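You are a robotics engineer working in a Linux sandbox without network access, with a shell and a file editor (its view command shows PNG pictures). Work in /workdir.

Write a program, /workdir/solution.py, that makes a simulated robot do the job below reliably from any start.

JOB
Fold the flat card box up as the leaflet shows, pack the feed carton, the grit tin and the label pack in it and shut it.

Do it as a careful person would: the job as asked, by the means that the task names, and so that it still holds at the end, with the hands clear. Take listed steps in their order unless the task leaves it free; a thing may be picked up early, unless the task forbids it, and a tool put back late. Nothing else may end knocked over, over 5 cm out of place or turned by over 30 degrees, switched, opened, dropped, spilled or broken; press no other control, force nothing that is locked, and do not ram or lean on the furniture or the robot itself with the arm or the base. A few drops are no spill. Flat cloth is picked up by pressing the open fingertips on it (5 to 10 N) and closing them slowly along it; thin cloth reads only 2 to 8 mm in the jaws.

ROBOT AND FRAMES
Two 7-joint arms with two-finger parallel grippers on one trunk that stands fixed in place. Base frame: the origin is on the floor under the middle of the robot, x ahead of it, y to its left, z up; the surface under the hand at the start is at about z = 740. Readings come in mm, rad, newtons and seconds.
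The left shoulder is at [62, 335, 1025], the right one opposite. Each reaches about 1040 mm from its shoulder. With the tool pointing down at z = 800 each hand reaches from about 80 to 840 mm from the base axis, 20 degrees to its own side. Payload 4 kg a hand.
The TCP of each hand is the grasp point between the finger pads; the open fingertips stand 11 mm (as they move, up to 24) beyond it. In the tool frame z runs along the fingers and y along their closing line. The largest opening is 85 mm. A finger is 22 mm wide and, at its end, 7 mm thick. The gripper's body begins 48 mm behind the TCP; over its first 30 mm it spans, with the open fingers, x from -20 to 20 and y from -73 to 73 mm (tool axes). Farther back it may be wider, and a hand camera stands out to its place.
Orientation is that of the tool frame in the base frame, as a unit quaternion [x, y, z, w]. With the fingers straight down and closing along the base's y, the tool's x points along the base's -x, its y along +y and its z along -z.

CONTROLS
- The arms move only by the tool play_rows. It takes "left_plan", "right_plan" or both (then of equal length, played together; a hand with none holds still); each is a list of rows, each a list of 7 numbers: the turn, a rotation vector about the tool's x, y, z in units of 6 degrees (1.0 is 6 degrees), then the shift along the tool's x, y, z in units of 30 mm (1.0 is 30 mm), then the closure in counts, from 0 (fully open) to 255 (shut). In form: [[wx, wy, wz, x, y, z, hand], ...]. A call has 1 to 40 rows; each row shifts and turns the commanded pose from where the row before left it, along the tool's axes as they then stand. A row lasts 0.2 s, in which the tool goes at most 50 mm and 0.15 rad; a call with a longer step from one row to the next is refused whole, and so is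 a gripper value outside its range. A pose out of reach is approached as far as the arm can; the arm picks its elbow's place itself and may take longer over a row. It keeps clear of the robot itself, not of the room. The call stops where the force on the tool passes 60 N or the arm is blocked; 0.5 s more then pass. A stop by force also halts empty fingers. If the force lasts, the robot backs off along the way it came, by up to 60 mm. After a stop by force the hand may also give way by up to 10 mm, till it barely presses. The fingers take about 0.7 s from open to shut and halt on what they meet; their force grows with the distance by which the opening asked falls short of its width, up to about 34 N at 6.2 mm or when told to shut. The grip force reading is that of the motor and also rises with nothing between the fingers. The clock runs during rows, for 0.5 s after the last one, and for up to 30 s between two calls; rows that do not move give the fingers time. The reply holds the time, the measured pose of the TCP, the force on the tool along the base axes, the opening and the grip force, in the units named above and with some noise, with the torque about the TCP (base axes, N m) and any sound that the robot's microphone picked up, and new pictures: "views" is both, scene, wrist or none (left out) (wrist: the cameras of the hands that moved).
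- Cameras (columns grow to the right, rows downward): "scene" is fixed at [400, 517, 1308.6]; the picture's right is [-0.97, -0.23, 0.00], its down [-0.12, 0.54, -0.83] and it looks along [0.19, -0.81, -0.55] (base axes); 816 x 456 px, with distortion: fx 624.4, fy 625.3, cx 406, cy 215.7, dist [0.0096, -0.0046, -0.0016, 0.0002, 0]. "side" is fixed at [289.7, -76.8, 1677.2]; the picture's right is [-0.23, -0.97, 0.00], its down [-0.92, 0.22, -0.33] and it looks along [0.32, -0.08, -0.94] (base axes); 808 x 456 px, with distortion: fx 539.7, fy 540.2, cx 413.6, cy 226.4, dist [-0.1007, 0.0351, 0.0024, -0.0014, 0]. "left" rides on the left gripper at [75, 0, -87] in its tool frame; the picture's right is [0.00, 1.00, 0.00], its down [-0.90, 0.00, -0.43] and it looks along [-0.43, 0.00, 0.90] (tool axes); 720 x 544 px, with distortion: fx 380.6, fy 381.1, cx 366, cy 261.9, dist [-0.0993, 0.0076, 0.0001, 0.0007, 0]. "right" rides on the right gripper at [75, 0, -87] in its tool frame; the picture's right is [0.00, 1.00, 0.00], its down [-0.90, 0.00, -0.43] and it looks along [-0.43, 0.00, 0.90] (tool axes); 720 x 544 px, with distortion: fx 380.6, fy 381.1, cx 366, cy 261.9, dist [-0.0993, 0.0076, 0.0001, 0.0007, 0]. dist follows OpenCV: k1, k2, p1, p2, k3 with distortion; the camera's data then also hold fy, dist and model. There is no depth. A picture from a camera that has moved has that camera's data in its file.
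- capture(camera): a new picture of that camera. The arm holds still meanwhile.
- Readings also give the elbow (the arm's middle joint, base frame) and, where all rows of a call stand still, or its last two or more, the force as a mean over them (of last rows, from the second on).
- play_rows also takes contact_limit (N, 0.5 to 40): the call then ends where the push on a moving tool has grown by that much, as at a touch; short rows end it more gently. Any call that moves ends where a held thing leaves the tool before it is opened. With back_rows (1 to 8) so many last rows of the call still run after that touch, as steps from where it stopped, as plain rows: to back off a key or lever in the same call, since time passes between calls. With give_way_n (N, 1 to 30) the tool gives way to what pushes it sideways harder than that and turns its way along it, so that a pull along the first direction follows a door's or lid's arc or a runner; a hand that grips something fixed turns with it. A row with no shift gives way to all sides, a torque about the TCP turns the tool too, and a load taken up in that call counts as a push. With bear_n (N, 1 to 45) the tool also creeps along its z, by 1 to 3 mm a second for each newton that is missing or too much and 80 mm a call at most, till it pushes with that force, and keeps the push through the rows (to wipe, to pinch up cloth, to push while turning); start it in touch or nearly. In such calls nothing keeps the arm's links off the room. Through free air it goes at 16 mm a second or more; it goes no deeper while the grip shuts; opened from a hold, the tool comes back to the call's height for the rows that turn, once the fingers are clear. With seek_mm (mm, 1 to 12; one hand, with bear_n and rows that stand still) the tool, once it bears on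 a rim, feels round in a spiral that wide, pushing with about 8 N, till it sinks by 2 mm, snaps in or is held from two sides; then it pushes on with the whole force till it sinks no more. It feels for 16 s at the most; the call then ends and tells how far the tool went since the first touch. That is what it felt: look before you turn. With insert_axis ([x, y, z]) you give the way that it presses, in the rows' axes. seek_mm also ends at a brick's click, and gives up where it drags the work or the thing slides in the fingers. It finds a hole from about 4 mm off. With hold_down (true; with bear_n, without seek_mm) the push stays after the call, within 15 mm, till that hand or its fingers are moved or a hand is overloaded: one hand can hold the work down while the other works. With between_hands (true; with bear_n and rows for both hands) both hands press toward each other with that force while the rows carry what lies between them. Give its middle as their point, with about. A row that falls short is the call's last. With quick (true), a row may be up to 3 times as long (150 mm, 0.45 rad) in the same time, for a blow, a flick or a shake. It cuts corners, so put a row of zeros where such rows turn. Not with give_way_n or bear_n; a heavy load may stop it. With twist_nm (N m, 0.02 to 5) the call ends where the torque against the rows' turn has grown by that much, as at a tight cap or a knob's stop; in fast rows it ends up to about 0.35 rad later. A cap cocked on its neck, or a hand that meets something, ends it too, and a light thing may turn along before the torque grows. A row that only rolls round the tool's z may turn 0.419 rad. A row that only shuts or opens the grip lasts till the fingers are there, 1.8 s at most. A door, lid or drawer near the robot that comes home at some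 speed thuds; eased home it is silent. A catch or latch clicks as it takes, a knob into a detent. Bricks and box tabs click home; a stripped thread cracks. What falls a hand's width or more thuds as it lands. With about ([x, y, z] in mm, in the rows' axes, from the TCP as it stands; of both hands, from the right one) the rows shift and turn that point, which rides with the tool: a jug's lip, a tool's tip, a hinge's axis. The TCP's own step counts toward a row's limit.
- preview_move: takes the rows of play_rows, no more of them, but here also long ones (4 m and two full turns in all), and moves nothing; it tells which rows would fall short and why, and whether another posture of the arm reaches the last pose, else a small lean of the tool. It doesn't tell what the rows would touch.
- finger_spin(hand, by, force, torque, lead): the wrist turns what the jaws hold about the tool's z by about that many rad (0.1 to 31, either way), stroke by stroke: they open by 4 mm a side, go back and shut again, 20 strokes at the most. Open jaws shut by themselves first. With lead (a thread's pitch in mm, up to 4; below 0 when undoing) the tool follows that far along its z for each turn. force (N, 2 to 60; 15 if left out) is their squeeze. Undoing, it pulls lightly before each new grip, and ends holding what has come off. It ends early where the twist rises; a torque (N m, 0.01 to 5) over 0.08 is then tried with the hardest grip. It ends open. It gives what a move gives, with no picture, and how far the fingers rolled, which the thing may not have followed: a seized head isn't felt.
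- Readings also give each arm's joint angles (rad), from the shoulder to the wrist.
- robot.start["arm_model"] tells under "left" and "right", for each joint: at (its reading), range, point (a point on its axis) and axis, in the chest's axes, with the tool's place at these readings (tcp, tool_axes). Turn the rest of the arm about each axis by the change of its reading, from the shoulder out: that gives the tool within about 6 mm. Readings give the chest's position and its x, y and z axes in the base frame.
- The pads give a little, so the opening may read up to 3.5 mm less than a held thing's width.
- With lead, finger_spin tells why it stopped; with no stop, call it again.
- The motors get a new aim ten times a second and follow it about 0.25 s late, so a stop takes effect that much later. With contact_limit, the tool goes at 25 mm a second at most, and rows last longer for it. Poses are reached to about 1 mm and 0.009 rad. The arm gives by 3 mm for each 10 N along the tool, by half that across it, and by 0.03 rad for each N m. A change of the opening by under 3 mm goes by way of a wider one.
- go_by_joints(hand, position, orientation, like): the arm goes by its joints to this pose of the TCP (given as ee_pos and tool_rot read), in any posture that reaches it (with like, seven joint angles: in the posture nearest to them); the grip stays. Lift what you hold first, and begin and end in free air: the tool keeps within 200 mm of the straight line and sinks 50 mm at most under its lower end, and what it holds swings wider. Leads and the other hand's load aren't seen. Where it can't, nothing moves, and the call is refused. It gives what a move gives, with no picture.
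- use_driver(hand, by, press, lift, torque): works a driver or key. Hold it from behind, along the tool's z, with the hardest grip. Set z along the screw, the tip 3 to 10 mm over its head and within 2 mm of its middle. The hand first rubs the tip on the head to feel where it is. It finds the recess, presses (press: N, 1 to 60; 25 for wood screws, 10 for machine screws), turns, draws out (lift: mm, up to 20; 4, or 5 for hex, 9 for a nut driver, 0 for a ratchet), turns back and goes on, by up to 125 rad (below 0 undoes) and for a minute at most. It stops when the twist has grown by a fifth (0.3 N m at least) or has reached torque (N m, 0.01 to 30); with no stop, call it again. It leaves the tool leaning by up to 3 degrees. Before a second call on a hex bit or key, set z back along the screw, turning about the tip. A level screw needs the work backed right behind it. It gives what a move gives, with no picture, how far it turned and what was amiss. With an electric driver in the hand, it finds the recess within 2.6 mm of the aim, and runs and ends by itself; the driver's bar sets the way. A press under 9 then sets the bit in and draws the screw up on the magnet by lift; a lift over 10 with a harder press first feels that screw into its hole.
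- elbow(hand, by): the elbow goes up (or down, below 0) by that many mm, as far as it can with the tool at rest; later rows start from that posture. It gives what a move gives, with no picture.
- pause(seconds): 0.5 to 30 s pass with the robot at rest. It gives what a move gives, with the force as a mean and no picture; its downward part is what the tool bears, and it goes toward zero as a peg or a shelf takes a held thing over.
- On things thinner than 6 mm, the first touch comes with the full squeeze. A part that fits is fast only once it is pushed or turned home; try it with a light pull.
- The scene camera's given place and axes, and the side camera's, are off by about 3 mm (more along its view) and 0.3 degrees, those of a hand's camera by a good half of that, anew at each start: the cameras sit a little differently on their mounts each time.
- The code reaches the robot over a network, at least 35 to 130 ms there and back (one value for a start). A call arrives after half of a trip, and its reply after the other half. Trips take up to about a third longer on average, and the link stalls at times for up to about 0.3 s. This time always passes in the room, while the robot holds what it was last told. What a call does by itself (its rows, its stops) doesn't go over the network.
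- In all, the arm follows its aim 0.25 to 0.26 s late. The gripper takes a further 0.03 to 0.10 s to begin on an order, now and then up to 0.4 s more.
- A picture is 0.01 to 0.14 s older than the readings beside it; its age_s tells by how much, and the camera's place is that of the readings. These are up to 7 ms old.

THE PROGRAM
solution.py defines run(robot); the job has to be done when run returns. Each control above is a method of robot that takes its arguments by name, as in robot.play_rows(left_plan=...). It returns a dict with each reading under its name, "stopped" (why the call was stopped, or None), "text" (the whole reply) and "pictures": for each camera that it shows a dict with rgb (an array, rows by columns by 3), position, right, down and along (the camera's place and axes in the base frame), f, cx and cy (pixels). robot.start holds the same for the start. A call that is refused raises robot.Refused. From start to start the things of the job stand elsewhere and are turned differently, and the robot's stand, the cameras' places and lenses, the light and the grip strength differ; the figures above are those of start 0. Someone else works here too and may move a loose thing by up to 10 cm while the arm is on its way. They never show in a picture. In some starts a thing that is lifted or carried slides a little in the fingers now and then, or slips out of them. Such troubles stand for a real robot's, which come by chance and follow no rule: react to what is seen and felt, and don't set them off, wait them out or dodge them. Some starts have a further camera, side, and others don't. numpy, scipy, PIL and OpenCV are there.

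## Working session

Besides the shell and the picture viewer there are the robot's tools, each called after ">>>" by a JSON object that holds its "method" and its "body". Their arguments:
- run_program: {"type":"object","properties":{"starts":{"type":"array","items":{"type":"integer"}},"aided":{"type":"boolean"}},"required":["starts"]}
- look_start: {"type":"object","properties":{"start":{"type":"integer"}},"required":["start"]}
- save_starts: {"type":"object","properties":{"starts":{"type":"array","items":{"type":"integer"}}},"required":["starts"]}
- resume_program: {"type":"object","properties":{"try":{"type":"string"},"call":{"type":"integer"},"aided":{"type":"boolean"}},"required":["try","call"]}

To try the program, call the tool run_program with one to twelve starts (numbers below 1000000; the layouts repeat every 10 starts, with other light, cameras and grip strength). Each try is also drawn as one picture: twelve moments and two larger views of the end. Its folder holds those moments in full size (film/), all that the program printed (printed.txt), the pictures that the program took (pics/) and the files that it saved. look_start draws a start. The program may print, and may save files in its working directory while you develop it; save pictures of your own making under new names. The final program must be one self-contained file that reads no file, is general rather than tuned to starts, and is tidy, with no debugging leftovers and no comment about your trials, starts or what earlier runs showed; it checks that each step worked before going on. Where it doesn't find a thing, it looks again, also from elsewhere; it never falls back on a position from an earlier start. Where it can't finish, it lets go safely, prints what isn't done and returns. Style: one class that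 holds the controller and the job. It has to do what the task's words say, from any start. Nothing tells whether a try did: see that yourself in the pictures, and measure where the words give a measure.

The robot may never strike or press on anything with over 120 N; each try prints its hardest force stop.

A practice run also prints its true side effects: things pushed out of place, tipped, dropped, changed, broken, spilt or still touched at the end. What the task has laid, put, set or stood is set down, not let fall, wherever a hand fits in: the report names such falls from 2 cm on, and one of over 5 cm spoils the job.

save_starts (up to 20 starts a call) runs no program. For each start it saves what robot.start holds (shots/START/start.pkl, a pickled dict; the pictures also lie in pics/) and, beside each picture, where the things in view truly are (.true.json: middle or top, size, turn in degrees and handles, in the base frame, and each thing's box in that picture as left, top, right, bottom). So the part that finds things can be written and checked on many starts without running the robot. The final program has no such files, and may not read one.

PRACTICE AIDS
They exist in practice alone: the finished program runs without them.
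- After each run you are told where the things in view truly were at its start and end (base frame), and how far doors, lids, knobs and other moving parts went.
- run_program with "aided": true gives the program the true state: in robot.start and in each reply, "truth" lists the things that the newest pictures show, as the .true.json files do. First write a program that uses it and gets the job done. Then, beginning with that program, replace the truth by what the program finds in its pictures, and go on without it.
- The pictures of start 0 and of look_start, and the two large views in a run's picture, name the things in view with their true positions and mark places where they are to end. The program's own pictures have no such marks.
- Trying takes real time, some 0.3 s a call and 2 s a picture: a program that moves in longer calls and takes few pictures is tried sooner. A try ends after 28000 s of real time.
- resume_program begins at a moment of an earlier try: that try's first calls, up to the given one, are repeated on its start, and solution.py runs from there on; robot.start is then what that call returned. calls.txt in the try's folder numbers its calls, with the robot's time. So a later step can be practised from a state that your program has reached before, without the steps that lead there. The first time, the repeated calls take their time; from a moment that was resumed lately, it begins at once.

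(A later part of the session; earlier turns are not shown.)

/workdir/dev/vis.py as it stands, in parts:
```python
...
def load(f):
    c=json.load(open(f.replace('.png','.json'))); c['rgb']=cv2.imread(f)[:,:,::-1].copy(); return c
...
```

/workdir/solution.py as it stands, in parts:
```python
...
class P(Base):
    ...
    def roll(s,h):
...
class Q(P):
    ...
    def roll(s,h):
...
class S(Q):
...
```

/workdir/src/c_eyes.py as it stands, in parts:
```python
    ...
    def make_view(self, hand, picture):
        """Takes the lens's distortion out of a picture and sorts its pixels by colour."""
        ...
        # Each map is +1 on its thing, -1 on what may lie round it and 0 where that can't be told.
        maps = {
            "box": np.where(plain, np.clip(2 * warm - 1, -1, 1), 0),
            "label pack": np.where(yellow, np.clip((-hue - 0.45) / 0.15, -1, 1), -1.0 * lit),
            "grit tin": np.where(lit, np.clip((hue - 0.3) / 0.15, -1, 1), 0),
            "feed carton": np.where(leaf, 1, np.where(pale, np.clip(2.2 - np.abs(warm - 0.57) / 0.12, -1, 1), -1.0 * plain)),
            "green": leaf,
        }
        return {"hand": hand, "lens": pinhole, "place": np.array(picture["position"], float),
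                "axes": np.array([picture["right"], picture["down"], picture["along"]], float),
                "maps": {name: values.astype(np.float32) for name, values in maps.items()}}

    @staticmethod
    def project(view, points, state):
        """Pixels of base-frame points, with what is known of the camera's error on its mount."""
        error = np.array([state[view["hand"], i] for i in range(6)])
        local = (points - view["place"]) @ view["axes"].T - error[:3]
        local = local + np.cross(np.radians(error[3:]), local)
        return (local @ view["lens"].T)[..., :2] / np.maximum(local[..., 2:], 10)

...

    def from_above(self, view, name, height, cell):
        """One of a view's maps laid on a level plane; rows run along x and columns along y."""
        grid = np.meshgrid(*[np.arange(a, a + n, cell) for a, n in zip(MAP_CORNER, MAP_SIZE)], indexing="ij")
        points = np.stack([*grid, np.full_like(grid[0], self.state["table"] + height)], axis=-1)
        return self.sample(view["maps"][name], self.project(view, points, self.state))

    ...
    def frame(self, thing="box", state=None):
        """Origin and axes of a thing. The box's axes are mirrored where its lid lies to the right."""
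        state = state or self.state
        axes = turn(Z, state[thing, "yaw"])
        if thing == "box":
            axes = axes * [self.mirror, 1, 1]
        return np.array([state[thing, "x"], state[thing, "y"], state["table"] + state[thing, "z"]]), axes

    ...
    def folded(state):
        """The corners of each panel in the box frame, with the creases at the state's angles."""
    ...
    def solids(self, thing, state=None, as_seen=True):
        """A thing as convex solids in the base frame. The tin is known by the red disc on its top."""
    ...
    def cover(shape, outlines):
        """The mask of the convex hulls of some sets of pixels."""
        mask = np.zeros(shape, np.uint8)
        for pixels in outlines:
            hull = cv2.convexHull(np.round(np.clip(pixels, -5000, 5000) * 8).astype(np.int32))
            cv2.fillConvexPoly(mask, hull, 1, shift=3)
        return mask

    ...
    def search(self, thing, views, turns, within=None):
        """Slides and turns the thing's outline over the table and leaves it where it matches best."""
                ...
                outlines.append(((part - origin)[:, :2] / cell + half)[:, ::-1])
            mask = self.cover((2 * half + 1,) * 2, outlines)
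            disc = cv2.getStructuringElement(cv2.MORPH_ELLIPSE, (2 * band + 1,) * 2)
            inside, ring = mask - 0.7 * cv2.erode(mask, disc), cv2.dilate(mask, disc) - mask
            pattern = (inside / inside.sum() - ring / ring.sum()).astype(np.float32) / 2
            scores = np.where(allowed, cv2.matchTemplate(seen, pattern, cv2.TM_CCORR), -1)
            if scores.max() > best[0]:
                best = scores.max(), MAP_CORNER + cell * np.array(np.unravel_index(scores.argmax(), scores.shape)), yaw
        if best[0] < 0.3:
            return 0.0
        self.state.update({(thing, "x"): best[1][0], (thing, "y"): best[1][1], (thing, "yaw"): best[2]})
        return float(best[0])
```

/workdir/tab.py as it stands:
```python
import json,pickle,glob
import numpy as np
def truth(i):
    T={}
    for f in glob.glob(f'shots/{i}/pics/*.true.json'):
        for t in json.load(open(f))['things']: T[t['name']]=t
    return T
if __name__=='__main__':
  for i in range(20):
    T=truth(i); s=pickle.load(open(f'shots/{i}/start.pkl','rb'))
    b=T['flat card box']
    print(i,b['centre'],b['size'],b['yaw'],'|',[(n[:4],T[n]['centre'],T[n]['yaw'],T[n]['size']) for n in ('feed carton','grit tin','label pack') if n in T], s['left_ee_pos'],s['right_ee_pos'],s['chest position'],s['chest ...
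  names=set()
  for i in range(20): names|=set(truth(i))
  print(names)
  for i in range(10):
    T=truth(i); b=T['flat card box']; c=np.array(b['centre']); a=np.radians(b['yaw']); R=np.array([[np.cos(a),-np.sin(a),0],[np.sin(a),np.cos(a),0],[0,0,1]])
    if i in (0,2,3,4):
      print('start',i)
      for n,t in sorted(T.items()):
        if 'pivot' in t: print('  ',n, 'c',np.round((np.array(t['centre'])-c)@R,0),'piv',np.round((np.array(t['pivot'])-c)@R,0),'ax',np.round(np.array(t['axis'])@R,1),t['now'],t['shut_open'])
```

View /workdir/runs/002_start0/pics/006_right.png

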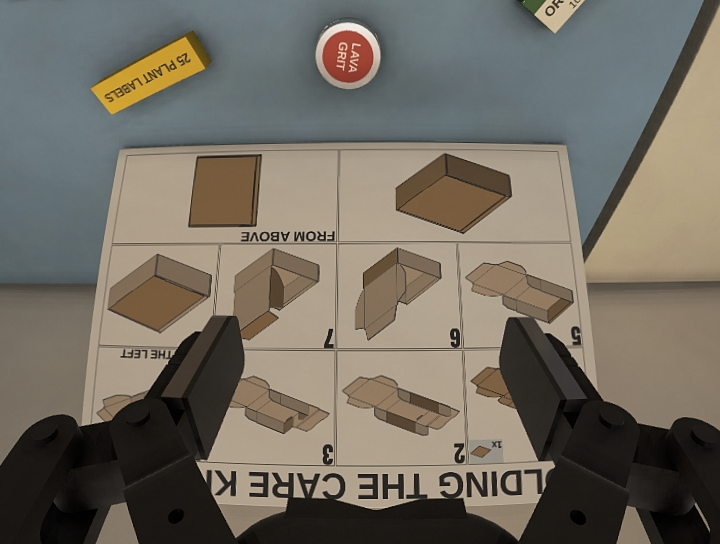

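```bash
cd /workdir; cat runs/048_start1/printed.txt; cat dev/e26.py dev/e25.py | head -60; python3 - <<'E'
import pickle,json
s=pickle.load(open('shots/1/start.pkl','rb'))
print([k for k in s]); print({k:v for k,v in s['pictures']['left'].items() if k!='rgb'})
for t in json.load(open('shots/1/pics/000_left.true.json'))['things']: print({k:v for k,v in t.items() if k in('name','centre','now','yaw','size','top')})
E
```

```text
30 hold r:[ 1.6 14.1  4.8] F[-3.9  1.  15. ] [0, 0, 1] 8.0  fw=89.5 iw=94.5 lbe=93.3 lff=58.4 ls=89.1 rbe=93.6 rlw=96.1 rs=91.2 wt=84.7
39 raised l:[  0.2 185.5 217.3] F[-0.  -0.1 -1.2] [2, 0, 1] 8.0  bw=33.9 lff=56.0 llw=95.2
46 brace r:[ -0.3 -66.1  55.6] F[-0.6 -0.2 10.6] [0, 0, 1] 8.0  
48 behind l:[ -1.1 213.4  26.7] F[-1.  -0.2 -0.2] [0, 0, 1] 8.0  
49 (45, 0, 66) l:[  1.4 176.3  92.4] F[-0.3  0.5 -1.4] r:[ -0.2 -66.4  55.7] F[-0.8 -0.6  9.4] [0, 0, 2] 8.0  bw=44.0 l=1.1
50 (75, 10, 60) l:[  2.   98.4 132.8] F[1.  0.4 0.2] r:[ -0.4 -67.3  55.8] F[-1.2 -0.6  9.7] [0, 0, 3] 8.0 1 bw=75.1 l=6.2
51 (89, 56, 55) l:[  0.6  -4.6 106.5] F[0.3 1.2 1.1] r:[ -0.3 -67.2  55.8] F[-0.6 -0.4  9.4] [0, 0, 3] 8.0 1 bw=90.6 l=54.6
54 up l:[ 0.3 -2.  97.2] F[-0.5  0.2  1. ] r:[  0.6 -81.  149.6] F[-0.5  0.6  0.6] [0, 0, 1] 8.0  l=59.1
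55 taken l:[ 0.2 -2.2 96.6] F[0.4 0.  0.4] r:[  0.9 -51.4 102.1] F[ 1.1 -0.5  0.5] [0, 0, 1] 8.0  l=62.3
56 free l:[ 0.5 93.1 39.2] F[-0.   0.5 -0.5] r:[  0.8 -51.5 102.3] F[0.4 0.4 0.6] [-1, -2, 1] 8.0  
57 stop l:[-0.2 76.3 32.9] F[-0.1 -0.1  0. ] r:[  0.8 -51.5 102.3] F[ 0.8 -0.1  1.2] [-1, -2, 1] 8.0  
58 (63, 84) 35.3 l:[ 0.4 76.8 33.2] F[-0.   1.2  0. ] r:[  1.4 -43.3  95.5] F[ 0.3 -1.2  1.7] [0, 1, 1] 8.0  bw=89.6 l=63.0 lff=86.9
59 (63, 120) 25.4 l:[ 1.  78.3 33.3] F[ 0.1  3.2 -0.1] r:[  2.1 -37.9  94.5] F[ 0.4 -2.5  0.5] [1, 0, 1] 8.0  bw=86.6 l=67.0 lff=114.2
60 (72, 120, 19, 24) 25.4 l:[ 0.7 76.8 33.2] F[1.2 2.  1.1] r:[  2.3 -41.6  76.5] F[-1.4 -1.7  1.6] [1, -1, 1] 8.0  bw=87.8 l=74.0 lff=118.9
61 (78, 106, 21, 18) 25.4 l:[ 0.8 77.  33.2] F[1.  2.3 0.5] r:[  1.9 -45.9  66.8] F[-0.7 -1.8  0.4] [1, -1, 1] 8.0  bw=87.1 l=80.9 lff=105.9
63 out l:[ 0.6 76.6 33.1] F[ 0.5 -0.6  0.7] r:[  2.  -55.2  61.3] F[-0.1 -0.5 -0.4] [0, -5, 1] 8.0  lbe=90.1 lff=92.8 rbe=91.4 rfe=89.6
64 81 r:[  2.3 -55.4  56.9] F[0.3 1.6 1.1] [0, -5, 1] 8.0  l=83.7 lbe=89.3 rbe=89.8
65 85 r:[  2.3 -56.4  50.5] F[-0.1 -0.2 -0.7] [1, -7, 1] 8.0  l=87.8 lff=90.6
66 88 r:[  1.2 -56.1  45.9] F[0.5 1.3 0.6] [1, -2, 1] 8.0  l=91.6 lff=87.9
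67 90 r:[  1.8 -56.5  42.3] F[ 0.1 -0.1  0.8] [1, -2, 1] 8.0  l=93.0 lff=86.7
68 92 r:[  1.5 -56.1  40. ] F[ 0.4 -0.4  1.7] [1, -2, 1] 8.0  l=94.7 lff=85.0
70 off l:[ 0.6 76.4 33.1] F[0.8 0.2 0.3] r:[  1.4 -55.5 154.7] F[ 0.5 -0.4 -0.3] [1, -2, 1] 8.0  
71 off l:[ -0.3 131.3 148.7] F[-0.1  0.   1. ] r:[  1.5 -55.5 153.9] F[-0.3  0.2  0.3] [1, -2, 1] 8.0  
72 later l:[ -0.6 131.8 148.5] F[0.5 0.3 0.4] [1, -2, 1] 8.0  
def run(robot):
    b=Q(robot); b.cap('side'); b.setbox(); h='right'
    R=framex([0,sd(10),-cd(10)],[1,0,0])
    out=np.array([1.,0,0]); hinge=np.array([81.5,-10,1.5]); up=np.array([0,0,1.]); L=48.5
    off=(-11,0,TIP); r=L-10
    def P(a):
        if a<=90: p=hinge+out*(L*cd(a)+1.5*sd(a)); p[2]=max(3,hinge[2]+L*sd(a)-10.5)
        else: p=hinge+out*(r*cd(a)+1.5*sd(a))+up*(r*sd(a)-1.5*cd(a))
        return p
    for top,w in ((130,0),(130,20),(150,0),(150,10),(165,0),(165,10)):
        b.path(h,[P(a) for a in list(range(60,top,10))+[top]],R,off,step=20)
        if w: b.r.pause(seconds=w); b.still(h,1)
        b.show(f'{top} {w}',h,off)
        b.path(h,[P(x) for x in range(top,59,-5)],R,off,step=20); b.show('rest',h,off)
    b.r.pause(seconds=20); b.still(h,1); b.show('later',h,off)
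def run(robot):
    b=Q(robot); b.cap('side'); b.setbox(); b.show('')
    b.roll('right')
    b.cap('side'); b.cap('right'); b.show('')
['stopped', 'text', 't', 'left_ee_pos', 'left_tool_rot', 'left_force', 'left_torque', 'left_finger_gap', 'left_gripper_force', 'left_joint angles', 'left_elbow', 'right_ee_pos', 'right_tool_rot', 'right_force', 'right_torque', 'right_finger_gap', 'right_gripper_force', 'right_joint angles', 'right_elbow', 'chest position', 'chest axes', 'pictures', 'arm_model']
{'position': array([ 397.6,  268.4, 1148.1]), 'right': array([-1.1e-03,  1.0e+00, -1.0e-04]), 'down': array([0.9021, 0.0012, 0.4315]), 'along': array([ 4.315e-01,  3.000e-04, -9.021e-01]), 'f': 380.6, 'cx': 366.0, 'cy': 261.9, 'fy': 381.1, 'dist': array([-0.0993,  0.0076,  0.0001,  0.0007,  0.    ]), 'model': 'radial', 'age_s': 0.02}
{'name': 'flat card box', 'centre': [533.0, -49.0, 741.0], 'size': [163.0, 143.0, 3.0], 'yaw': 9.0}
{'name': 'feed carton', 'centre': [764.0, 108.0, 749.0], 'size': [75.0, 36.0, 18.0], 'yaw': 61.0}
{'name': 'flat card box inside', 'top': [533.0, -47.0, 743.0], 'size': [136.0, 106.0], 'yaw': 9.0}
{'name': 'grit tin', 'centre': [709.0, 216.0, 749.0], 'size': [50.0, 50.0, 18.0], 'yaw': 13.0}
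{'name': 'label pack', 'centre': [724.0, -26.0, 749.0], 'size': [100.0, 26.0, 18.0], 'yaw': -91.0}
{'name': 'flat card box front wall', 'centre': [549.0, -144.0, 741.0], 'now': -0.0}
{'name': 'flat card box wall top', 'centre': [553.0, -171.0, 741.0], 'now': -0.0}
{'name': 'flat card box inner wall', 'centre': [557.0, -199.0, 741.0], 'now': 0.0}
{'name': 'flat card box left front ear', 'centre': [444.0, -162.0, 741.0], 'now': -0.0}
{'name': 'flat card box left side', 'centre': [428.0, -66.0, 741.0], 'now': -0.0}
{'name': 'flat card box right front ear', 'centre': [653.0, -128.0, 741.0], 'now': -0.0}
{'name': 'flat card box right side', 'centre': [638.0, -32.0, 741.0], 'now': -0.0}
{'name': 'flat card box back wall', 'centre': [518.0, 46.0, 741.0], 'now': -0.0}
{'name': 'flat card box left back ear', 'centre': [413.0, 29.0, 741.0], 'now': 0.0}
{'name': 'flat card box lid flap', 'centre': [490.0, 221.0, 741.0], 'now': 0.0}
{'name': 'flat card box right back ear', 'centre': [623.0, 63.0, 741.0], 'now': 0.0}
```

```bash
cd /workdir; cat > src/a_head.py <<'E'
"""Folds a flat card mailer box, packs three things in it and shuts it, with two arms.

Box frame (mm): origin on the table under the middle of the box floor, X across the blank away
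from the robot, Y along it toward the lid, Z up. Angles are in degrees. The "front" hand is the
one on the side of the front wall, the "back" hand the one on the side of the lid.
"""
import collections
import itertools
import re

import cv2
import numpy as np
from scipy.spatial.transform import Rotation

X, Y, Z = np.eye(3)
HANDS = ("left", "right")
SHOULDERS = {"left": np.array([62.0, 335.0, 1025.0]), "right": np.array([62.0, -335.0, 1025.0])}
POSTURE = [0.2, 0.5, -0.48, 1.9, 0.1, 0.7, 0.0]
TIP_TO_WRIST = 333.0
ARM_REACH = 720.0
NEAREST_WRIST = 250.0
GIVE = np.array([0.85, 0.85, 0.35])  # mm per newton at the fingertips, along the tool's axes
CARD = 3.0
WALL_TOP = 52.0

# Length, width and height of the things to pack, and where in the box each is to lie.
ITEMS = {"label pack": (100, 26, 18), "grit tin": (50, 50, 18), "feed carton": (75, 36, 18)}
SPOTS = {"label pack": (16, -35), "grit tin": (-41, 5), "feed carton": (29, 12)}

# The part of the room that is mapped from above: least x and y, size and cell.
MAP_CORNER = np.array([200.0, -760.0])
MAP_SIZE = np.array([840.0, 1320.0])
CELL = 2.0

# A hand's pose in the box frame: the middle between the fingertips, the way the fingers point,
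# the side the camera is on, and the opening.
Pose = collections.namedtuple("Pose", "tip along camera gap", defaults=(-Z, X, 0.0))


class Setback(Exception):
    """A step didn't go as planned."""


def sin(angle):
    return np.sin(np.radians(angle))


def cos(angle):
    return np.cos(np.radians(angle))


def point(x, y, z):
    return np.array([x, y, z], float)


def unit(vector):
    return np.asarray(vector, float) / np.linalg.norm(vector)


def turn(axis, angle):
    return cv2.Rodrigues(unit(axis) * np.radians(angle))[0]


def down(toward_y=0.0, toward_x=0.0):
    """The direction of a tool that points down and leans its tip toward Y and X."""
    return point(sin(toward_x), sin(toward_y) * cos(toward_x), -cos(toward_y) * cos(toward_x))


def ray(angle):
    """The direction in the Y-Z plane that rises by the angle from Y."""
    return point(0, cos(angle), sin(angle))


def tool_axes(along, camera):
    """The rotation of a tool that points along one direction and has its camera toward another."""
    along = unit(along)
    camera = unit(camera - along * (camera @ along))
    return np.column_stack([camera, np.cross(along, camera), along])


def shifted(pose, shift):
    return pose._replace(tip=pose.tip + shift)


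def fingertip_reach(gap):
    """How far the fingertips stand beyond the TCP at an opening."""
    return np.sqrt(57.5 ** 2 - (gap / 2 - 5.7) ** 2) - 33.6


def gripper_points(pose):
    """Points on the outside of fingers, gripper body, camera and wrist at a pose."""
    back = np.arange(0, 81, 5)
    thick = np.interp(back, [0, 45, 80], [11, 14, 20])
    wide = np.interp(back, [0, 45, 80], [pose.gap / 2 + 7, pose.gap / 2 + 28, max(62, pose.gap / 2 + 33)])
    local = [(i * x, j * y, -z) for x, y, z in zip(thick, wide, back) for i in (-1, 1) for j in (-1, 1)]
    local += [(x, y, -z) for x, z in ((65, 106), (100, 110), (100, 139), (-56, 110), (82, 166)) for y in (-22, 22)]
    local += [(0, y, -166) for y in (-48, 48)]
    return pose.tip + np.array(local) @ tool_axes(pose.along, pose.camera).T


def on_lid(wall, lid, distance, flap=None):
    """A point on the outside of the lid, so far from its crease, and the outward normal there.

    With an angle for the flap, the point lies on the flap.
    """
    crease, slope = point(0, 71.5, CARD / 2) + 49 * ray(wall), wall + lid
    if flap is not None:
        crease, slope = crease + 133 * ray(slope), slope + flap
    return crease + distance * ray(slope) + CARD / 2 * ray(slope - 90), ray(slope - 90)


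def blank_panels():
    """The panels of the blank: parent, a point of the crease, the way to the free edge, outline."""
    def across(*rows):
        return list(rows) + [(-x, y) for x, y in rows[::-1]]

    panels = {
        "floor": (None, None, None, across((81.5, -71.5), (81.5, 71.5))),
        "front wall": ("floor", -71.5 * Y, -Y, across((82.5, -71.5), (82.5, -120.5))),
        "wall top": ("front wall", -120.5 * Y, -Y, across((78, -120.5), (78, -127))),
        "inner wall": ("wall top", -127 * Y, -Y, across((78, -127), (76, -173.5))),
        "back wall": ("floor", 71.5 * Y, Y, across((81.5, 71.5), (81.5, 120.5))),
        "lid": ("back wall", 120.5 * Y, Y, across((77, 120.5), (77, 253.5))),
        "flap": ("lid", 253.5 * Y, Y, across((72, 253.5), (60, 294.5))),
    }
    for name, sign in (("near", -1), ("far", 1)):
        out, side = sign * X, name + " side"
        for part, parent, crease, way, outline in (
                ("side", "floor", 81.5 * out, out, [(81.5, -68.5), (130, -68.5), (130, 68.5), (81.5, 68.5)]),
                ("front ear", side, -68.5 * Y, -Y,
                 [(84.5, -68.5), (128, -68.5), (128, -107.5), (118, -127.5), (84.5, -127.5)]),
                ("back ear", side, 68.5 * Y, Y, [(84.5, 68.5), (128, 68.5), (128, 104), (118, 124), (84.5, 124)]),
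                ("tab", "inner wall", None, None, [(28, -173), (61, -173), (60, -176.5), (29, -176.5)]),
                ("wing", "lid", 77 * out, out,
                 [(77, 128), (85, 129), (95, 135), (102, 143), (110, 156), (118, 172), (118, 232), (77, 247)])):
            panels[f"{name} {part}"] = (parent, crease, way, [(sign * x, y) for x, y in outline])
    return panels


PANELS = blank_panels()

# For each stage, the outermost poses that the box's place has to leave room and reach for.
STAGE_POSES = {
    "far side": [("either", Pose(point(147, 45, 1))), ("either", Pose(point(147, -45, 1)))],
    "front ears": [("front", Pose(point(114, -68, 26), gap=66))],
    "front wall": [("front", Pose(point(0, -190, 1), camera=-Y)), ("front", Pose(point(0, -109, 47), down(52), gap=85)),
                   ("front", Pose(point(6, -67, 20), down(0, 55), gap=8))],
    "back ears": [("back", Pose(point(114, 68, 26), gap=66))],
    "wings": [("back", Pose(point(135, 210, 1), down(-10))), ("back", Pose(point(-135, 210, 1), down(-10))),
              ("back", Pose(point(0, 311, 1), camera=Y)), ("front", Pose(point(0, 160, 6), down(22)))],
    "packing": [("front", Pose(point(35, 12, 8))), ("back", Pose(point(35, -20, 8)))],
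    "lid": [("back", Pose(point(0, 213, 27), down(-60))), ("front", Pose(point(0, -66, 56), down(62)))],
}


class BoxPacker:
    """The controller of both arms, the eyes and the job."""

    def __init__(self, robot):
        self.robot, self.reading = robot, robot.start
        self.aim = {hand: self.measured(hand) for hand in HANDS}
        self.gap = dict.fromkeys(HANDS, 85.0)
        self.holder = None
        self.clicks = 0
        self.mirror, self.front, self.back = 1, "right", "left"
        self.table_colour = {hand: [-0.17, -0.06, 170] for hand in HANDS}
        self.ground = self.relief = None
        self.found = set()
        # All that is measured: the table's height, the creases' angles, each hand camera's error
        # on its mount, and the places of the things.
        self.state = {"table": 740.0, **dict.fromkeys(PANELS, 0.0),
                      **dict.fromkeys(itertools.product(HANDS, range(6)), 0.0),
                      **dict.fromkeys(itertools.product(["box", *ITEMS], ("x", "y", "z", "yaw")), 0.0)}
E
cat > src/b_arms.py <<'E'

    # ------------------------------------------------------------------ arms

    def measured(self, hand):
        """Position and rotation of the TCP in the base frame."""
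        return (np.array(self.reading[hand + "_ee_pos"], float),
                Rotation.from_quat(self.reading[hand + "_tool_rot"]).as_matrix())

    def here(self, hand):
        """The measured pose of a hand in the box frame."""
        (origin, axes), (position, rotation) = self.frame(), self.measured(hand)
        tip = position + rotation[:, 2] * fingertip_reach(self.gap[hand])
        return Pose((tip - origin) @ axes, rotation[:, 2] @ axes, rotation[:, 0] @ axes, self.gap[hand])

    def force(self, hand):
        """The force on a hand in the box frame."""
        return np.array(self.reading[hand + "_force"]) @ self.frame()[1]

    def to_base(self, pose, state=None):
        """A pose as the TCP's position and rotation in the base frame, and the opening."""
        origin, axes = self.frame("box", state)
        rotation = tool_axes(axes @ pose.along, axes @ pose.camera)
        return origin + axes @ pose.tip - rotation[:, 2] * fingertip_reach(pose.gap), rotation, pose.gap

    def note(self, reply):
        self.reading = reply
        self.clicks += sum(line.count("click") for line in reply["text"].splitlines() if "heard" in line)
        return reply

    def follow(self, hand, goals, step=35, carrying=False, **options):
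        """Takes the TCP along straight lines through base-frame goals, in rows of at most step mm.

        Tells whether a touch, asked for by contact_limit, ended the move.
        """
        (position, rotation), rows, track = self.aim[hand], [], []
        for goal, facing, gap in goals:
            spin = Rotation.from_matrix(rotation.T @ facing).as_rotvec()
            count = int(max(np.linalg.norm(goal - position) / step, np.linalg.norm(spin) / 0.12)) + 1
            shift, closure = (goal - position) / count, np.clip((85.5 - gap) / 0.335, 0, 255)
            for _ in range(count):
                rows.append(np.r_[np.degrees(spin / count) / 6, shift @ rotation / 30, closure].tolist())
                position, rotation = position + shift, rotation @ cv2.Rodrigues(spin / count)[0]
                track.append((position, rotation, gap))
        for first in range(0, len(rows), 40):
            reply = self.note(self.robot.play_rows(**{hand + "_plan": rows[first:first + 40]}, **options))
            *self.aim[hand], self.gap[hand] = track[:first + 40][-1]
            if reply["stopped"]:
                self.aim = {each: self.measured(each) for each in HANDS}
                if "contact_limit" in options and "as was asked" in reply["text"]:
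                    return True
                row = re.search(r"stopped in row (\d+)", reply["text"])
                if carrying or not row or "left the tool" not in reply["text"]:
                    raise Setback(reply["stopped"])
                # Pinched card has slid out of the jaws, as it may; the stop has eased the other hand too.
                if self.holder:
                    self.bear(*self.holder)
                return self.follow(hand, track[first + int(row.group(1)) - 1:], step, **options)
            if "out of reach" in reply["text"]:
                self.aim[hand] = self.measured(hand)
                return self.follow(hand, track[first + 40:], step, carrying, **options)
        return False

    def move(self, hand, *poses, **options):
        return self.follow(hand, [self.to_base(pose) for pose in poses], **options)

    def set_gap(self, hand, gap):
        self.follow(hand, [(*self.aim[hand], gap)] * 3)

    def travel(self, hand, goal, height=110, **options):
        """Goes up, over and down to a pose in free air, and takes up the measured pose there."""
        over = [shifted(pose, max(0, height - pose.tip[2]) * Z) for pose in (self.here(hand), goal)]
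        self.move(hand, *over, goal, goal, **options)
        self.aim[hand] = self.measured(hand)

    def bear(self, hand, force):
        """Presses the fingertips straight down on what is just under them with that force."""
        axes = self.frame()[1]
        for _ in range(8):
            felt, (position, rotation) = self.force(hand), self.aim[hand]
            if np.linalg.norm(force * Z - felt) < 2 + 0.1 * force:
                return
            shift = 3 * Z if felt[2] < 2 else rotation @ (GIVE * (axes @ (force * Z - felt) @ rotation))
            self.follow(hand, [(position - shift, rotation, 0)], step=6)
        if self.force(hand)[2] < 0.7 * force:
            raise Setback("nothing to bear on")

    def hold(self, hand, spot, lean, force):
        """Holds the box down at a spot, with shut fingers that lean their tips toward Y."""
        pose = Pose(spot + 7 * abs(sin(lean)) * Z, down(lean))
        self.travel(hand, shifted(pose, 15 * Z))
        self.move(hand, shifted(pose, -2 * Z), step=6)
        self.holder = hand, force
        self.bear(hand, force)
        if abs(self.here(hand).tip[2] - pose.tip[2]) > 6:
            raise Setback("the holding hand isn't on the card")

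    def let_go(self):
        """Eases the holding hand without dragging the box, and lifts it off."""
        if self.holder:
            hand, self.holder = self.holder[0], None
            self.move(hand, self.here(hand), shifted(self.here(hand), 20 * Z), step=8)

    def lookout(self, hand, y=None):
        """The pose over its own end of the box where a hand waits, and from where it sees the box."""
        return Pose(point(-60, (-190 if hand == self.front else 260) if y is None else y, 190), down(0, 25))

    def park(self, *hands):
        for hand in hands:
            if np.linalg.norm(self.here(hand).tip - self.lookout(hand).tip) > 25:
                self.travel(hand, self.lookout(hand), 170)

    def retreat(self):
        """Takes both hands off the box, from wherever they are."""
        self.let_go()
        for hand in sorted(HANDS, key=lambda each: -self.here(each).tip[2]):
            here = self.here(hand)
            if self.reading[hand + "_finger_gap"] > 1.5 and here.tip[2] < 150:
                here = here._replace(gap=min(85, self.reading[hand + "_finger_gap"] + 10))
            try:
                self.move(hand, here, here, here, shifted(here, -30 * here.along), step=12)
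                self.park(hand)
            except Setback as setback:
                print(f"The {hand} hand was stopped on its way out: {setback}")
E
python3 - <<'E'
import re
s=open('/workdir/src/c_eyes.py').read()
s=s.replace('''        return {"hand": hand, "lens": pinhole, "place": np.array(picture["position"], float),
                "axes": np.array([picture["right"], picture["down"], picture["along"]], float),
                "maps": {name: values.astype(np.float32) for name, values in maps.items()}}
''','''        view = {"hand": hand, "lens": pinhole, "place": np.array(picture["position"], float),
                "axes": np.array([picture["right"], picture["down"], picture["along"]], float),
                "maps": {name: values.astype(np.float32) for name, values in maps.items()}}
        if self.ground is not None:
            # Card is told by its colour only against the bare table.
            rows, columns = np.indices(light.shape)
            rays = np.dstack([columns, rows, np.ones_like(rows)]) @ np.linalg.inv(pinhole).T @ view["axes"]
            hits = view["place"] + rays * (self.state["table"] - view["place"][2]) / np.minimum(rays[..., 2:], -0.01)
            view["maps"]["box"] *= self.read_map(self.ground, hits)
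        return view
''')
s=s.replace('''    def from_above(self''','''    @staticmethod
    def read_map(values, points):
        """The values of a map of the room under base-frame points."""
        cells = np.clip(np.round((points[..., :2] - MAP_CORNER) / CELL).astype(int), 0, np.array(values.shape) - 1)
        return values[cells[..., 0], cells[..., 1]]

    def from_above(self''')
s=s.replace('''        if best[0] < 0.3:''','''        if best[0] < (0.3 if thing == "box" else 0.4):''')
s+='''
    def scan(self, view, panels, angles):
        """Sets creases to the angle at which the box's outline covers most card and least table."""
        values, expected = view["maps"]["box"], self.state[panels[0]]

        def agreement(angle):
            state = {**self.state, **dict.fromkeys(panels, angle)}
            mask = self.cover(values.shape, [self.project(view, part, state) for part in self.solids("box", state)])
            return values[mask > 0].sum() - abs(angle - expected)

        self.state.update(dict.fromkeys(panels, float(max(angles, key=agreement))))
'''
open('/workdir/src/c_eyes.py','w').write(s)
E
cat > src/d_look.py <<'E'

    # ------------------------------------------------------------------ looking

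    def view_from(self, hand, pose, height=170):
        self.travel(hand, pose, height)
        return self.make_view(hand, self.robot.capture(camera=hand)["pictures"][hand])

    def survey(self):
        """Turns both cameras forward, finds the blank and the things, and maps the table."""
        views = [self.make_view(hand, self.robot.start["pictures"][hand]) for hand in HANDS]
        rotation = tool_axes(down(0, 36), X)
        for hand in sorted(HANDS, key=lambda each: -abs(self.measured(each)[0][1])):
            position = point(470, np.sign(SHOULDERS[hand][1]) * 200, self.state["table"] + 290)
            self.note(self.robot.go_by_joints(hand=hand, position=position.tolist(), like=POSTURE,
                                              orientation=Rotation.from_matrix(rotation).as_quat().tolist()))
            self.aim[hand] = position, rotation
            self.set_gap(hand, 0)
        views += [self.make_view(hand, self.robot.capture(camera=hand)["pictures"][hand]) for hand in HANDS]
        if not self.search("box", views[2:], range(0, 360, 4)) or self.fit("box", views[2:]) < 0.7:
            raise Setback("the flat box isn't in sight")
        if cos(self.state["box", "yaw"]) < 0:
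            self.mirror, self.front, self.back = -1, "left", "right"
        for thing in ITEMS:
            self.locate(thing, views[2:])
        self.map_table(views)
        self.calibrate(views)

    def map_table(self, views):
        """Maps where the table is bare, and how high what stands on or beside it may be."""
        maps = np.array([self.from_above(view, "box", 0, CELL) for view in views])
        bare = ((maps < -0.5).any(axis=0)).astype(np.uint8)
        bare = cv2.morphologyEx(bare, cv2.MORPH_OPEN, np.ones((5, 5), np.uint8))
        _, labels, sizes, _ = cv2.connectedComponentsWithStats(bare)
        bare = np.isin(labels, 1 + np.flatnonzero(sizes[1:, cv2.CC_STAT_AREA] > 0.1 * sizes[1:, cv2.CC_STAT_AREA].max()))
        top = self.cover(bare.shape, [np.argwhere(bare)[:, ::-1]]) > 0
        loose = self.cover(bare.shape, [self.on_map(part) for thing in ["box", *self.found]
                                        for part in self.solids(thing, as_seen=False)])
        self.ground = top & (bare | (cv2.dilate(loose, np.ones((11, 11), np.uint8)) > 0))
        self.ground = cv2.morphologyEx(self.ground.astype(np.uint8), cv2.MORPH_CLOSE, np.ones((9, 9), np.uint8)) > 0
        # Before the table there is nothing. What hides it from some place on may lean back from there.
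        rows = np.arange(len(top))[:, None]
        last_bare = np.maximum.accumulate(np.where(self.ground, rows, -1), axis=0)
        leaning = np.where(last_bare < 0, 45, np.minimum(1.7 * CELL * (rows - last_bare) + 8, 250))
        self.relief = np.where(self.ground | (rows < np.flatnonzero(top.any(axis=1))[0] + 15), 0, leaning)

    def calibrate(self, views):
        """Feels the table's height, and fits the cameras' errors to all views of the flat blank."""
        hand = max(HANDS, key=lambda each: self.spare_reach(each, Pose(point(0, 0, 0))))
        self.park(self.front, self.back)
        self.look(hand)
        self.travel(hand, Pose(30 * Z))
        if not self.move(hand, Pose(-25 * Z), contact_limit=4):
            raise Setback("no table under the blank")
        self.bear(hand, 8)
        self.state["table"] += self.here(hand).tip[2] - CARD
        views = views + [self.view_from(each, self.lookout(each)) for each in (hand, *set(HANDS) - {hand})]
        self.find_box(views[-1])
        state, steady = dict(self.state), []
        for view in views:
            if self.fit("box", [view]) > 0.8 and np.linalg.norm(self.frame()[0] - self.frame("box", state)[0]) < 7:
                steady.append(view)
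            self.state = dict(state)
        errors = {(each, i): 1.5 if i < 3 else 0.18 for each in HANDS for i in range(6)}
        if steady:
            self.fit("box", steady, errors)

    def find_box(self, view, *creases):
        """Fits the box to a view, measuring the named creases anew; searches where it has been moved."""
        before = dict(self.state)
        for moved in (False, True):
            if moved and not self.search("box", [view], range(-48, 49, 4), within=160):
                break
            self.fit("box", [view], spans=(12, 6))
            for panels in creases:
                self.scan(view, panels.split("+"), range(0, 112, 3))
            bent = {name: 3 for name, (_, crease, _, _) in PANELS.items() if crease is not None and self.state[name] > 8}
            if self.fit("box", [view], bent, spans=(6, 3, 3)) > 0.75:
                return True
            self.state = dict(before)
        return False

    def look(self, hand, *creases):
        """Measures the box's place, and the named creases, with a hand's camera."""
        for shift in (0 * X, point(70, 0, 50), point(-40, 0, 90)):
            view = self.view_from(hand, shifted(self.lookout(hand), shift))
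            if self.find_box(view, *creases):
                return view
        raise Setback("the box can't be made out")

    def locate(self, thing, views, within=None):
        """Finds a thing to pack in the views; its place stays as it was where they don't show it."""
        before = dict(self.state)
        turns = [0] if thing == "grit tin" else range(0, 180, 10)
        if self.search(thing, views, turns, within) and self.fit(thing, views, spans=(8, 4, 3)) > 0.55:
            self.found.add(thing)
            return True
        self.state = before
        return False

    # ------------------------------------------------------------------ room and reach

    @staticmethod
    def on_map(points):
        """Base-frame points as pixels of a map of the room."""
        return ((points[:, :2] - MAP_CORNER) / CELL)[:, ::-1]

    def heights(self, things, margin):
        """The map of heights over the table, with some things on it and all grown by a margin."""
        heights = self.relief.astype(np.float32)
        for thing in things:
            for part in self.solids(thing, as_seen=False):
                top = part[:, 2].max() - self.state["table"]
                heights = np.maximum(heights, top * self.cover(heights.shape, [self.on_map(part)]))
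        size = 2 * round(margin / CELL) + 1
        return cv2.dilate(heights.astype(np.float32), cv2.getStructuringElement(cv2.MORPH_ELLIPSE, (size, size)))

    def placed(self, points, places=None):
        """Box-frame points in the base frame, for each of some places (x, y, yaw) of the box."""
        if places is None:
            origin, axes = self.frame()
            return origin + points @ axes.T
        (x, y, yaw), (across, along, up) = places.T[..., None], (points * [self.mirror, 1, 1]).T
        return np.stack(np.broadcast_arrays(x + across * cos(yaw) - along * sin(yaw),
                                            y + across * sin(yaw) + along * cos(yaw), self.state["table"] + up), axis=-1)

    def spare_reach(self, hand, pose, places=None):
        """How much farther out or in a hand's wrist could go than a pose takes it."""
        wrist = self.placed((pose.tip - TIP_TO_WRIST * unit(pose.along))[None], places)[..., 0, :]
        return np.minimum(ARM_REACH - np.linalg.norm(wrist - SHOULDERS[hand], axis=-1), wrist[..., 0] - NEAREST_WRIST)

    def is_clear(self, points, heights, places=None):
        return (self.read_map(heights, self.placed(points, places)) <= np.maximum(points[:, 2], 0)).all(axis=-1)

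    def stage_fits(self, stage, places, heights):
        """For each place of the box, the least spare reach in a stage; below 0 where it can't be done."""
        spare = np.full(len(places), 60.0)
        for role, pose in STAGE_POSES[stage]:
            hands = {"front": [self.front], "back": [self.back], "either": HANDS}[role]
            spare = np.minimum(spare, np.max([self.spare_reach(hand, pose, places) for hand in hands], axis=0))
            points = gripper_points(pose)
            clear = self.is_clear(points[::3], heights, places) & self.is_clear(points[:4], heights, places)
            if pose.tip[2] < CARD:
                clear &= self.read_map(self.ground, self.placed(points[:4], places)).all(axis=-1)
            spare[~clear] = -100
        return spare

    def choose_place(self, stage):
        """A place for the box that suits this stage and as many later ones as can be, or None to stay."""
        now = np.array([self.state["box", key] for key in ("x", "y", "yaw")])
        square = 180 * round(now[2] / 180)
        places = np.array([now, *itertools.product(range(440, 700, 10), range(-280, 281, 14), range(square - 24, square + 25, 6))])
        outline = np.vstack([np.linspace(part, np.roll(part, 1, axis=0), 5).reshape(-1, 3)
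                             for part in self.folded(self.state).values()])
        outline = np.unique(np.round(outline[:, :2] / 12), axis=0) * 12 @ np.eye(2, 3)
        stages = list(STAGE_POSES)[list(STAGE_POSES).index(stage):]
        if self.stage_fits(stage, places[:1], self.heights(self.found, 4))[0] >= 0:
            return None
        for margin in (16, 10, 4):
            heights = self.heights(self.found, margin)
            able = places[self.stage_fits(stage, places, heights) >= 0]
            able = able[self.read_map(self.ground, self.placed(point(-75, 0, 0)[None], able))[:, 0]]
            able = able[self.is_clear(outline, heights, able)]
            on_the_way = self.heights(self.found, 0)
            for share in (0.25, 0.5, 0.75):
                able = able[self.is_clear(outline, on_the_way, now + share * (able - now))]
            if len(able):
                spare = np.minimum.accumulate([self.stage_fits(each, able, heights) for each in stages])
                merit = np.where(spare >= 0, 100 + spare, 0).sum(axis=0) - np.abs(able[:, 2] - square)
                return able[np.argmax(merit - 0.05 * np.linalg.norm(able - now, axis=1))]
        return None
E
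cat > src/e_fold.py <<'E'

    # ------------------------------------------------------------------ ways to work card

    def make_room(self, stage):
        """Slides the box by its near side to where the stage can be done."""
        for _ in range(3):
            place = self.choose_place(stage)
            if place is None:
                return
            there = {**self.state, ("box", "x"): place[0], ("box", "y"): place[1], ("box", "yaw"): place[2]}
            pose = Pose(point(-82, 0, 27), down(), Y, 34)
            hand = max(HANDS, key=lambda each: min(self.spare_reach(each, pose), self.spare_reach(each, pose, place[None])[0]))
            pose = pose._replace(camera=Y if hand == self.back else -Y)
            self.let_go()
            self.park(*HANDS)
            self.look(hand)
            self.travel(hand, shifted(pose, 40 * Z))
            self.move(hand, pose, step=15)
            self.set_gap(hand, 0)
            try:
                self.follow(hand, [self.to_base(pose._replace(gap=0), there)], step=14, carrying=True)
                self.state = there
            finally:
                self.set_gap(hand, pose.gap)
            self.look(hand)
            self.park(*HANDS)

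    @staticmethod
    def face_at(spot, out, along, camera):
        """The pose of shut fingers whose narrow side, turned away from out, has its end at the spot."""
        return Pose(spot + 11 * np.sign(camera @ out) * tool_axes(along, camera)[:, 0], along, camera)

    def lift_edge(self, hand, crease, out, width, along, camera, clear=0):
        """Raises a flat panel: the fingers press against its edge and carry it up by friction."""
        lean = turn(np.cross(Z, out), 1.8)
        edge = (crease + width * out) * [1, 1, 0]

        def at(spot):
            return self.face_at(spot, out, lean @ along, lean @ camera)

        self.travel(hand, at(edge + (6 + clear) * out + 22 * Z))
        aim = edge + 5 * out + 0.5 * Z
        self.move(hand, at(edge + (6 + clear) * out + 4 * Z), at(edge + 6 * out + 4 * Z), at(aim), step=15)
        while self.force(hand)[2] < 2.5 and aim[2] > -4:
            aim = aim - 1.5 * Z
            self.move(hand, at(aim))
        for slack in (5, 0, 0, 0, 0):
            push = self.force(hand) @ out
            if push > 13.5:
                break
            aim = aim - out * min(14, 0.9 * (15 - push) + slack)
            self.move(hand, at(aim), step=4)
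            if (self.here(hand).tip - at(edge).tip) @ out < -9:
                raise Setback("the fingers didn't meet the edge")
        offset = (self.here(hand).tip - at(edge).tip) @ out
        preload = offset - (aim - edge) @ out
        arc = [edge + (offset - width + (width - preload) * cos(a)) * out + (width - 0.4 * preload) * sin(a) * Z
               for a in (0, 1, 2, 3.5, 5, 7, 9, 12, *range(15, 56, 4))]
        self.move(hand, *map(at, arc), step=10)
        raised = np.linalg.norm(self.force(hand)) > 4
        self.move(hand, at(edge + (6 + clear / 2) * out + arc[-1][2] * Z), step=10)
        if not raised:
            raise Setback("the edge slid off the fingers")

    def overbend(self, hand, crease, out, width, along, camera, start, top, dwell=0):
        """Pushes a raised panel over past its angle, since card springs back, and eases it back."""
        def at(angle, away=0):
            if angle <= 90:
                spot = crease + (width * cos(angle) + 1.5 * sin(angle) + away) * out
                spot[2] = max(3, crease[2] + width * sin(angle) - 10.5)
            else:
                spot = crease + (width - 10) * (cos(angle) * out + sin(angle) * Z) + 1.5 * (sin(angle) * out - cos(angle) * Z)
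            return self.face_at(spot, out, along, camera)

        self.travel(hand, shifted(at(start, 8), 30 * Z), 80)
        self.move(hand, at(start, 8), *map(at, np.arange(start + 20, top, 10)), at(top), at(top), step=20)
        if dwell:
            self.note(self.robot.pause(seconds=dwell))
        self.move(hand, *map(at, np.arange(top, 49, -6)), at(50, 8), step=20)

    @staticmethod
    def jaws_at(outer, gap, lean):
        """The pose of jaws that close in the Y-Z plane, by the tip of the finger toward -Y."""
        return Pose(np.array(outer, float) + gap / 2 * ray(lean), down(lean), X, gap)

    @staticmethod
    def jaws_between(outer, inner):
        """The pose of jaws whose fingertips are at two points of a Y-Z plane."""
        span = np.array(inner, float) - outer
        return Pose(outer + span / 2, point(0, span[2], -span[1]), X, np.linalg.norm(span))

    # ------------------------------------------------------------------ folding

    def hold_floor(self, hand):
        end = 1 if hand == self.back else -1
        if not self.holder or self.holder[0] != hand:
            self.let_go()
            self.park(*HANDS)
            self.look(hand)
            self.hold(hand, point(0, 45 * end, CARD), -45 * end, 38)

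    def fold_side(self, name):
        side, out = name + " side", X if name == "far" else -X
        if name == "far":
            self.make_room("far side")
        ends = {self.front: 1, self.back: -1}
        hand = max(ends, key=lambda each: min(40, self.spare_reach(each, Pose(147 * out + 45 * ends[each] * Y, down(10 * ends[each])))))
        end, along = ends[hand], down(10 * ends[hand])
        self.hold_floor(self.back if hand == self.front else self.front)
        self.look(hand, side)
        if self.state[side] < 14:
            self.lift_edge(hand, 81.5 * out + point(0, 45 * end, 1.5), out, 48.5, along, X)
            self.state[side] = 25
        if self.state[side] < 81:
            self.overbend(hand, 81.5 * out + point(0, -10 * end, 1.5), out, 48.5, along, X,
                          max(0, self.state[side] - 25), 150, 20)
            self.state[side] = 86
            self.look(hand, side)
        if self.state[side] < 81:
            raise Setback(f"it stands at {self.state[side]:.0f} degrees only")

    def fold_ear(self, name, place):
        """Wraps an ear round the end of its side: one finger stays on the side, one sweeps the ear."""
        ear, sign, end = f"{name} {place} ear", 1 if name == "far" else -1, 1 if place == "back" else -1
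        self.make_room(place + " ears")
        if place == "front":
            hand, top = self.front, 150
            self.hold_floor(self.back)
        else:
            hand, top = self.back, 170
            self.hold_front_wall(45, 15)
        self.look(hand)
        upright = np.clip(self.state[name + " side"], 80, 89)

        def at(angle, gap=None, away=0):
            gap = gap or np.interp(angle, [60, 90, 135, 150, 170], [66, 54, 31, 22, 10])
            slope, half = upright + (89 - upright) * angle / 170, angle / 2
            up, inward = point(sign * cos(slope), 0, sin(slope)), point(-sign * sin(slope), 0, cos(slope))
            middle = inward * cos(half) - end * Y * sin(half)
            radius = (gap / 2 - 1.5 * sin(half)) / cos(half) if angle < 165 else 36
            corner = point(81.5 * sign, 68.5 * end, 1.5) + 24 * up
            return Pose(corner + middle * (radius * sin(half) - 1.5 * cos(half) - 11 - away), -up, -sign * middle, gap)

        sweep = [angle for angle in (*range(0, 151, 15), 160, 170) if angle <= top]
        start, leave = at(0, away=20), at(75, away=6)._replace(gap=68)
        self.travel(hand, shifted(start, -45 * start.along))
        self.move(hand, start, *map(at, sweep), *[at(top)] * 5, step=20)
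        self.move(hand, *map(at, sweep[:4:-1]), leave, shifted(leave, -55 * leave.along), step=20)
        self.state[ear] = 0.6 * (top - 13)
        self.look(hand, ear)
        if self.state[ear] < 50:
            raise Setback("it still sticks out")

    def fold_inner_wall(self):
        hand, creases = self.front, "wall top+inner wall"
        self.make_room("front wall")
        self.hold_floor(self.back)
        self.look(hand, creases)
        if self.state["wall top"] + self.state["inner wall"] < 14:
            self.lift_edge(hand, point(0, -123.5, 1.5), -Y, 50, -Z, -Y)
        self.overbend(hand, point(0, -126.5, 3), -Y, 47, -Z, -Y, 0, 160)
        self.state["wall top"] = self.state["inner wall"] = 40
        self.look(hand, creases)
        if self.state["wall top"] + self.state["inner wall"] < 50:
            raise Setback("it lies too flat")

    def fold_front_wall(self):
        """Stands the front wall up, rolls the inner wall over the ears and locks its tabs."""
        hand = self.front
        self.hold_floor(self.back)
        self.look(hand, "front wall")
        if self.state["front wall"] < 14:
            self.lift_edge(hand, point(0, -71.5, 1.5), -Y, 57, -Z, -Y, clear=25)
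            self.state["front wall"] = 25
            self.look(hand, "front wall")
        if self.state["front wall"] < 14:
            raise Setback("it lies too flat")
        self.clicks = 0
        self.travel(hand, self.jaws_at((0, -160, 50), 85, 52))
        rising = [(0, -71.5 - 29 * cos(a) - 1.5 * sin(a) + a / 22.5, 1.5 + 29 * sin(a) - 1.5 * cos(a)) for a in (35, 50, 65, 80, 90)]
        self.move(hand, *[self.jaws_at(spot, 85, 52) for spot in ((0, -135, 14), (0, -118, 12))], step=30)
        self.move(hand, *[self.jaws_at(spot, 85, 52) for spot in rising], step=5)
        rolling = [self.jaws_at((0, -69, 29), gap, 52) for gap in (75, 65, 58)]
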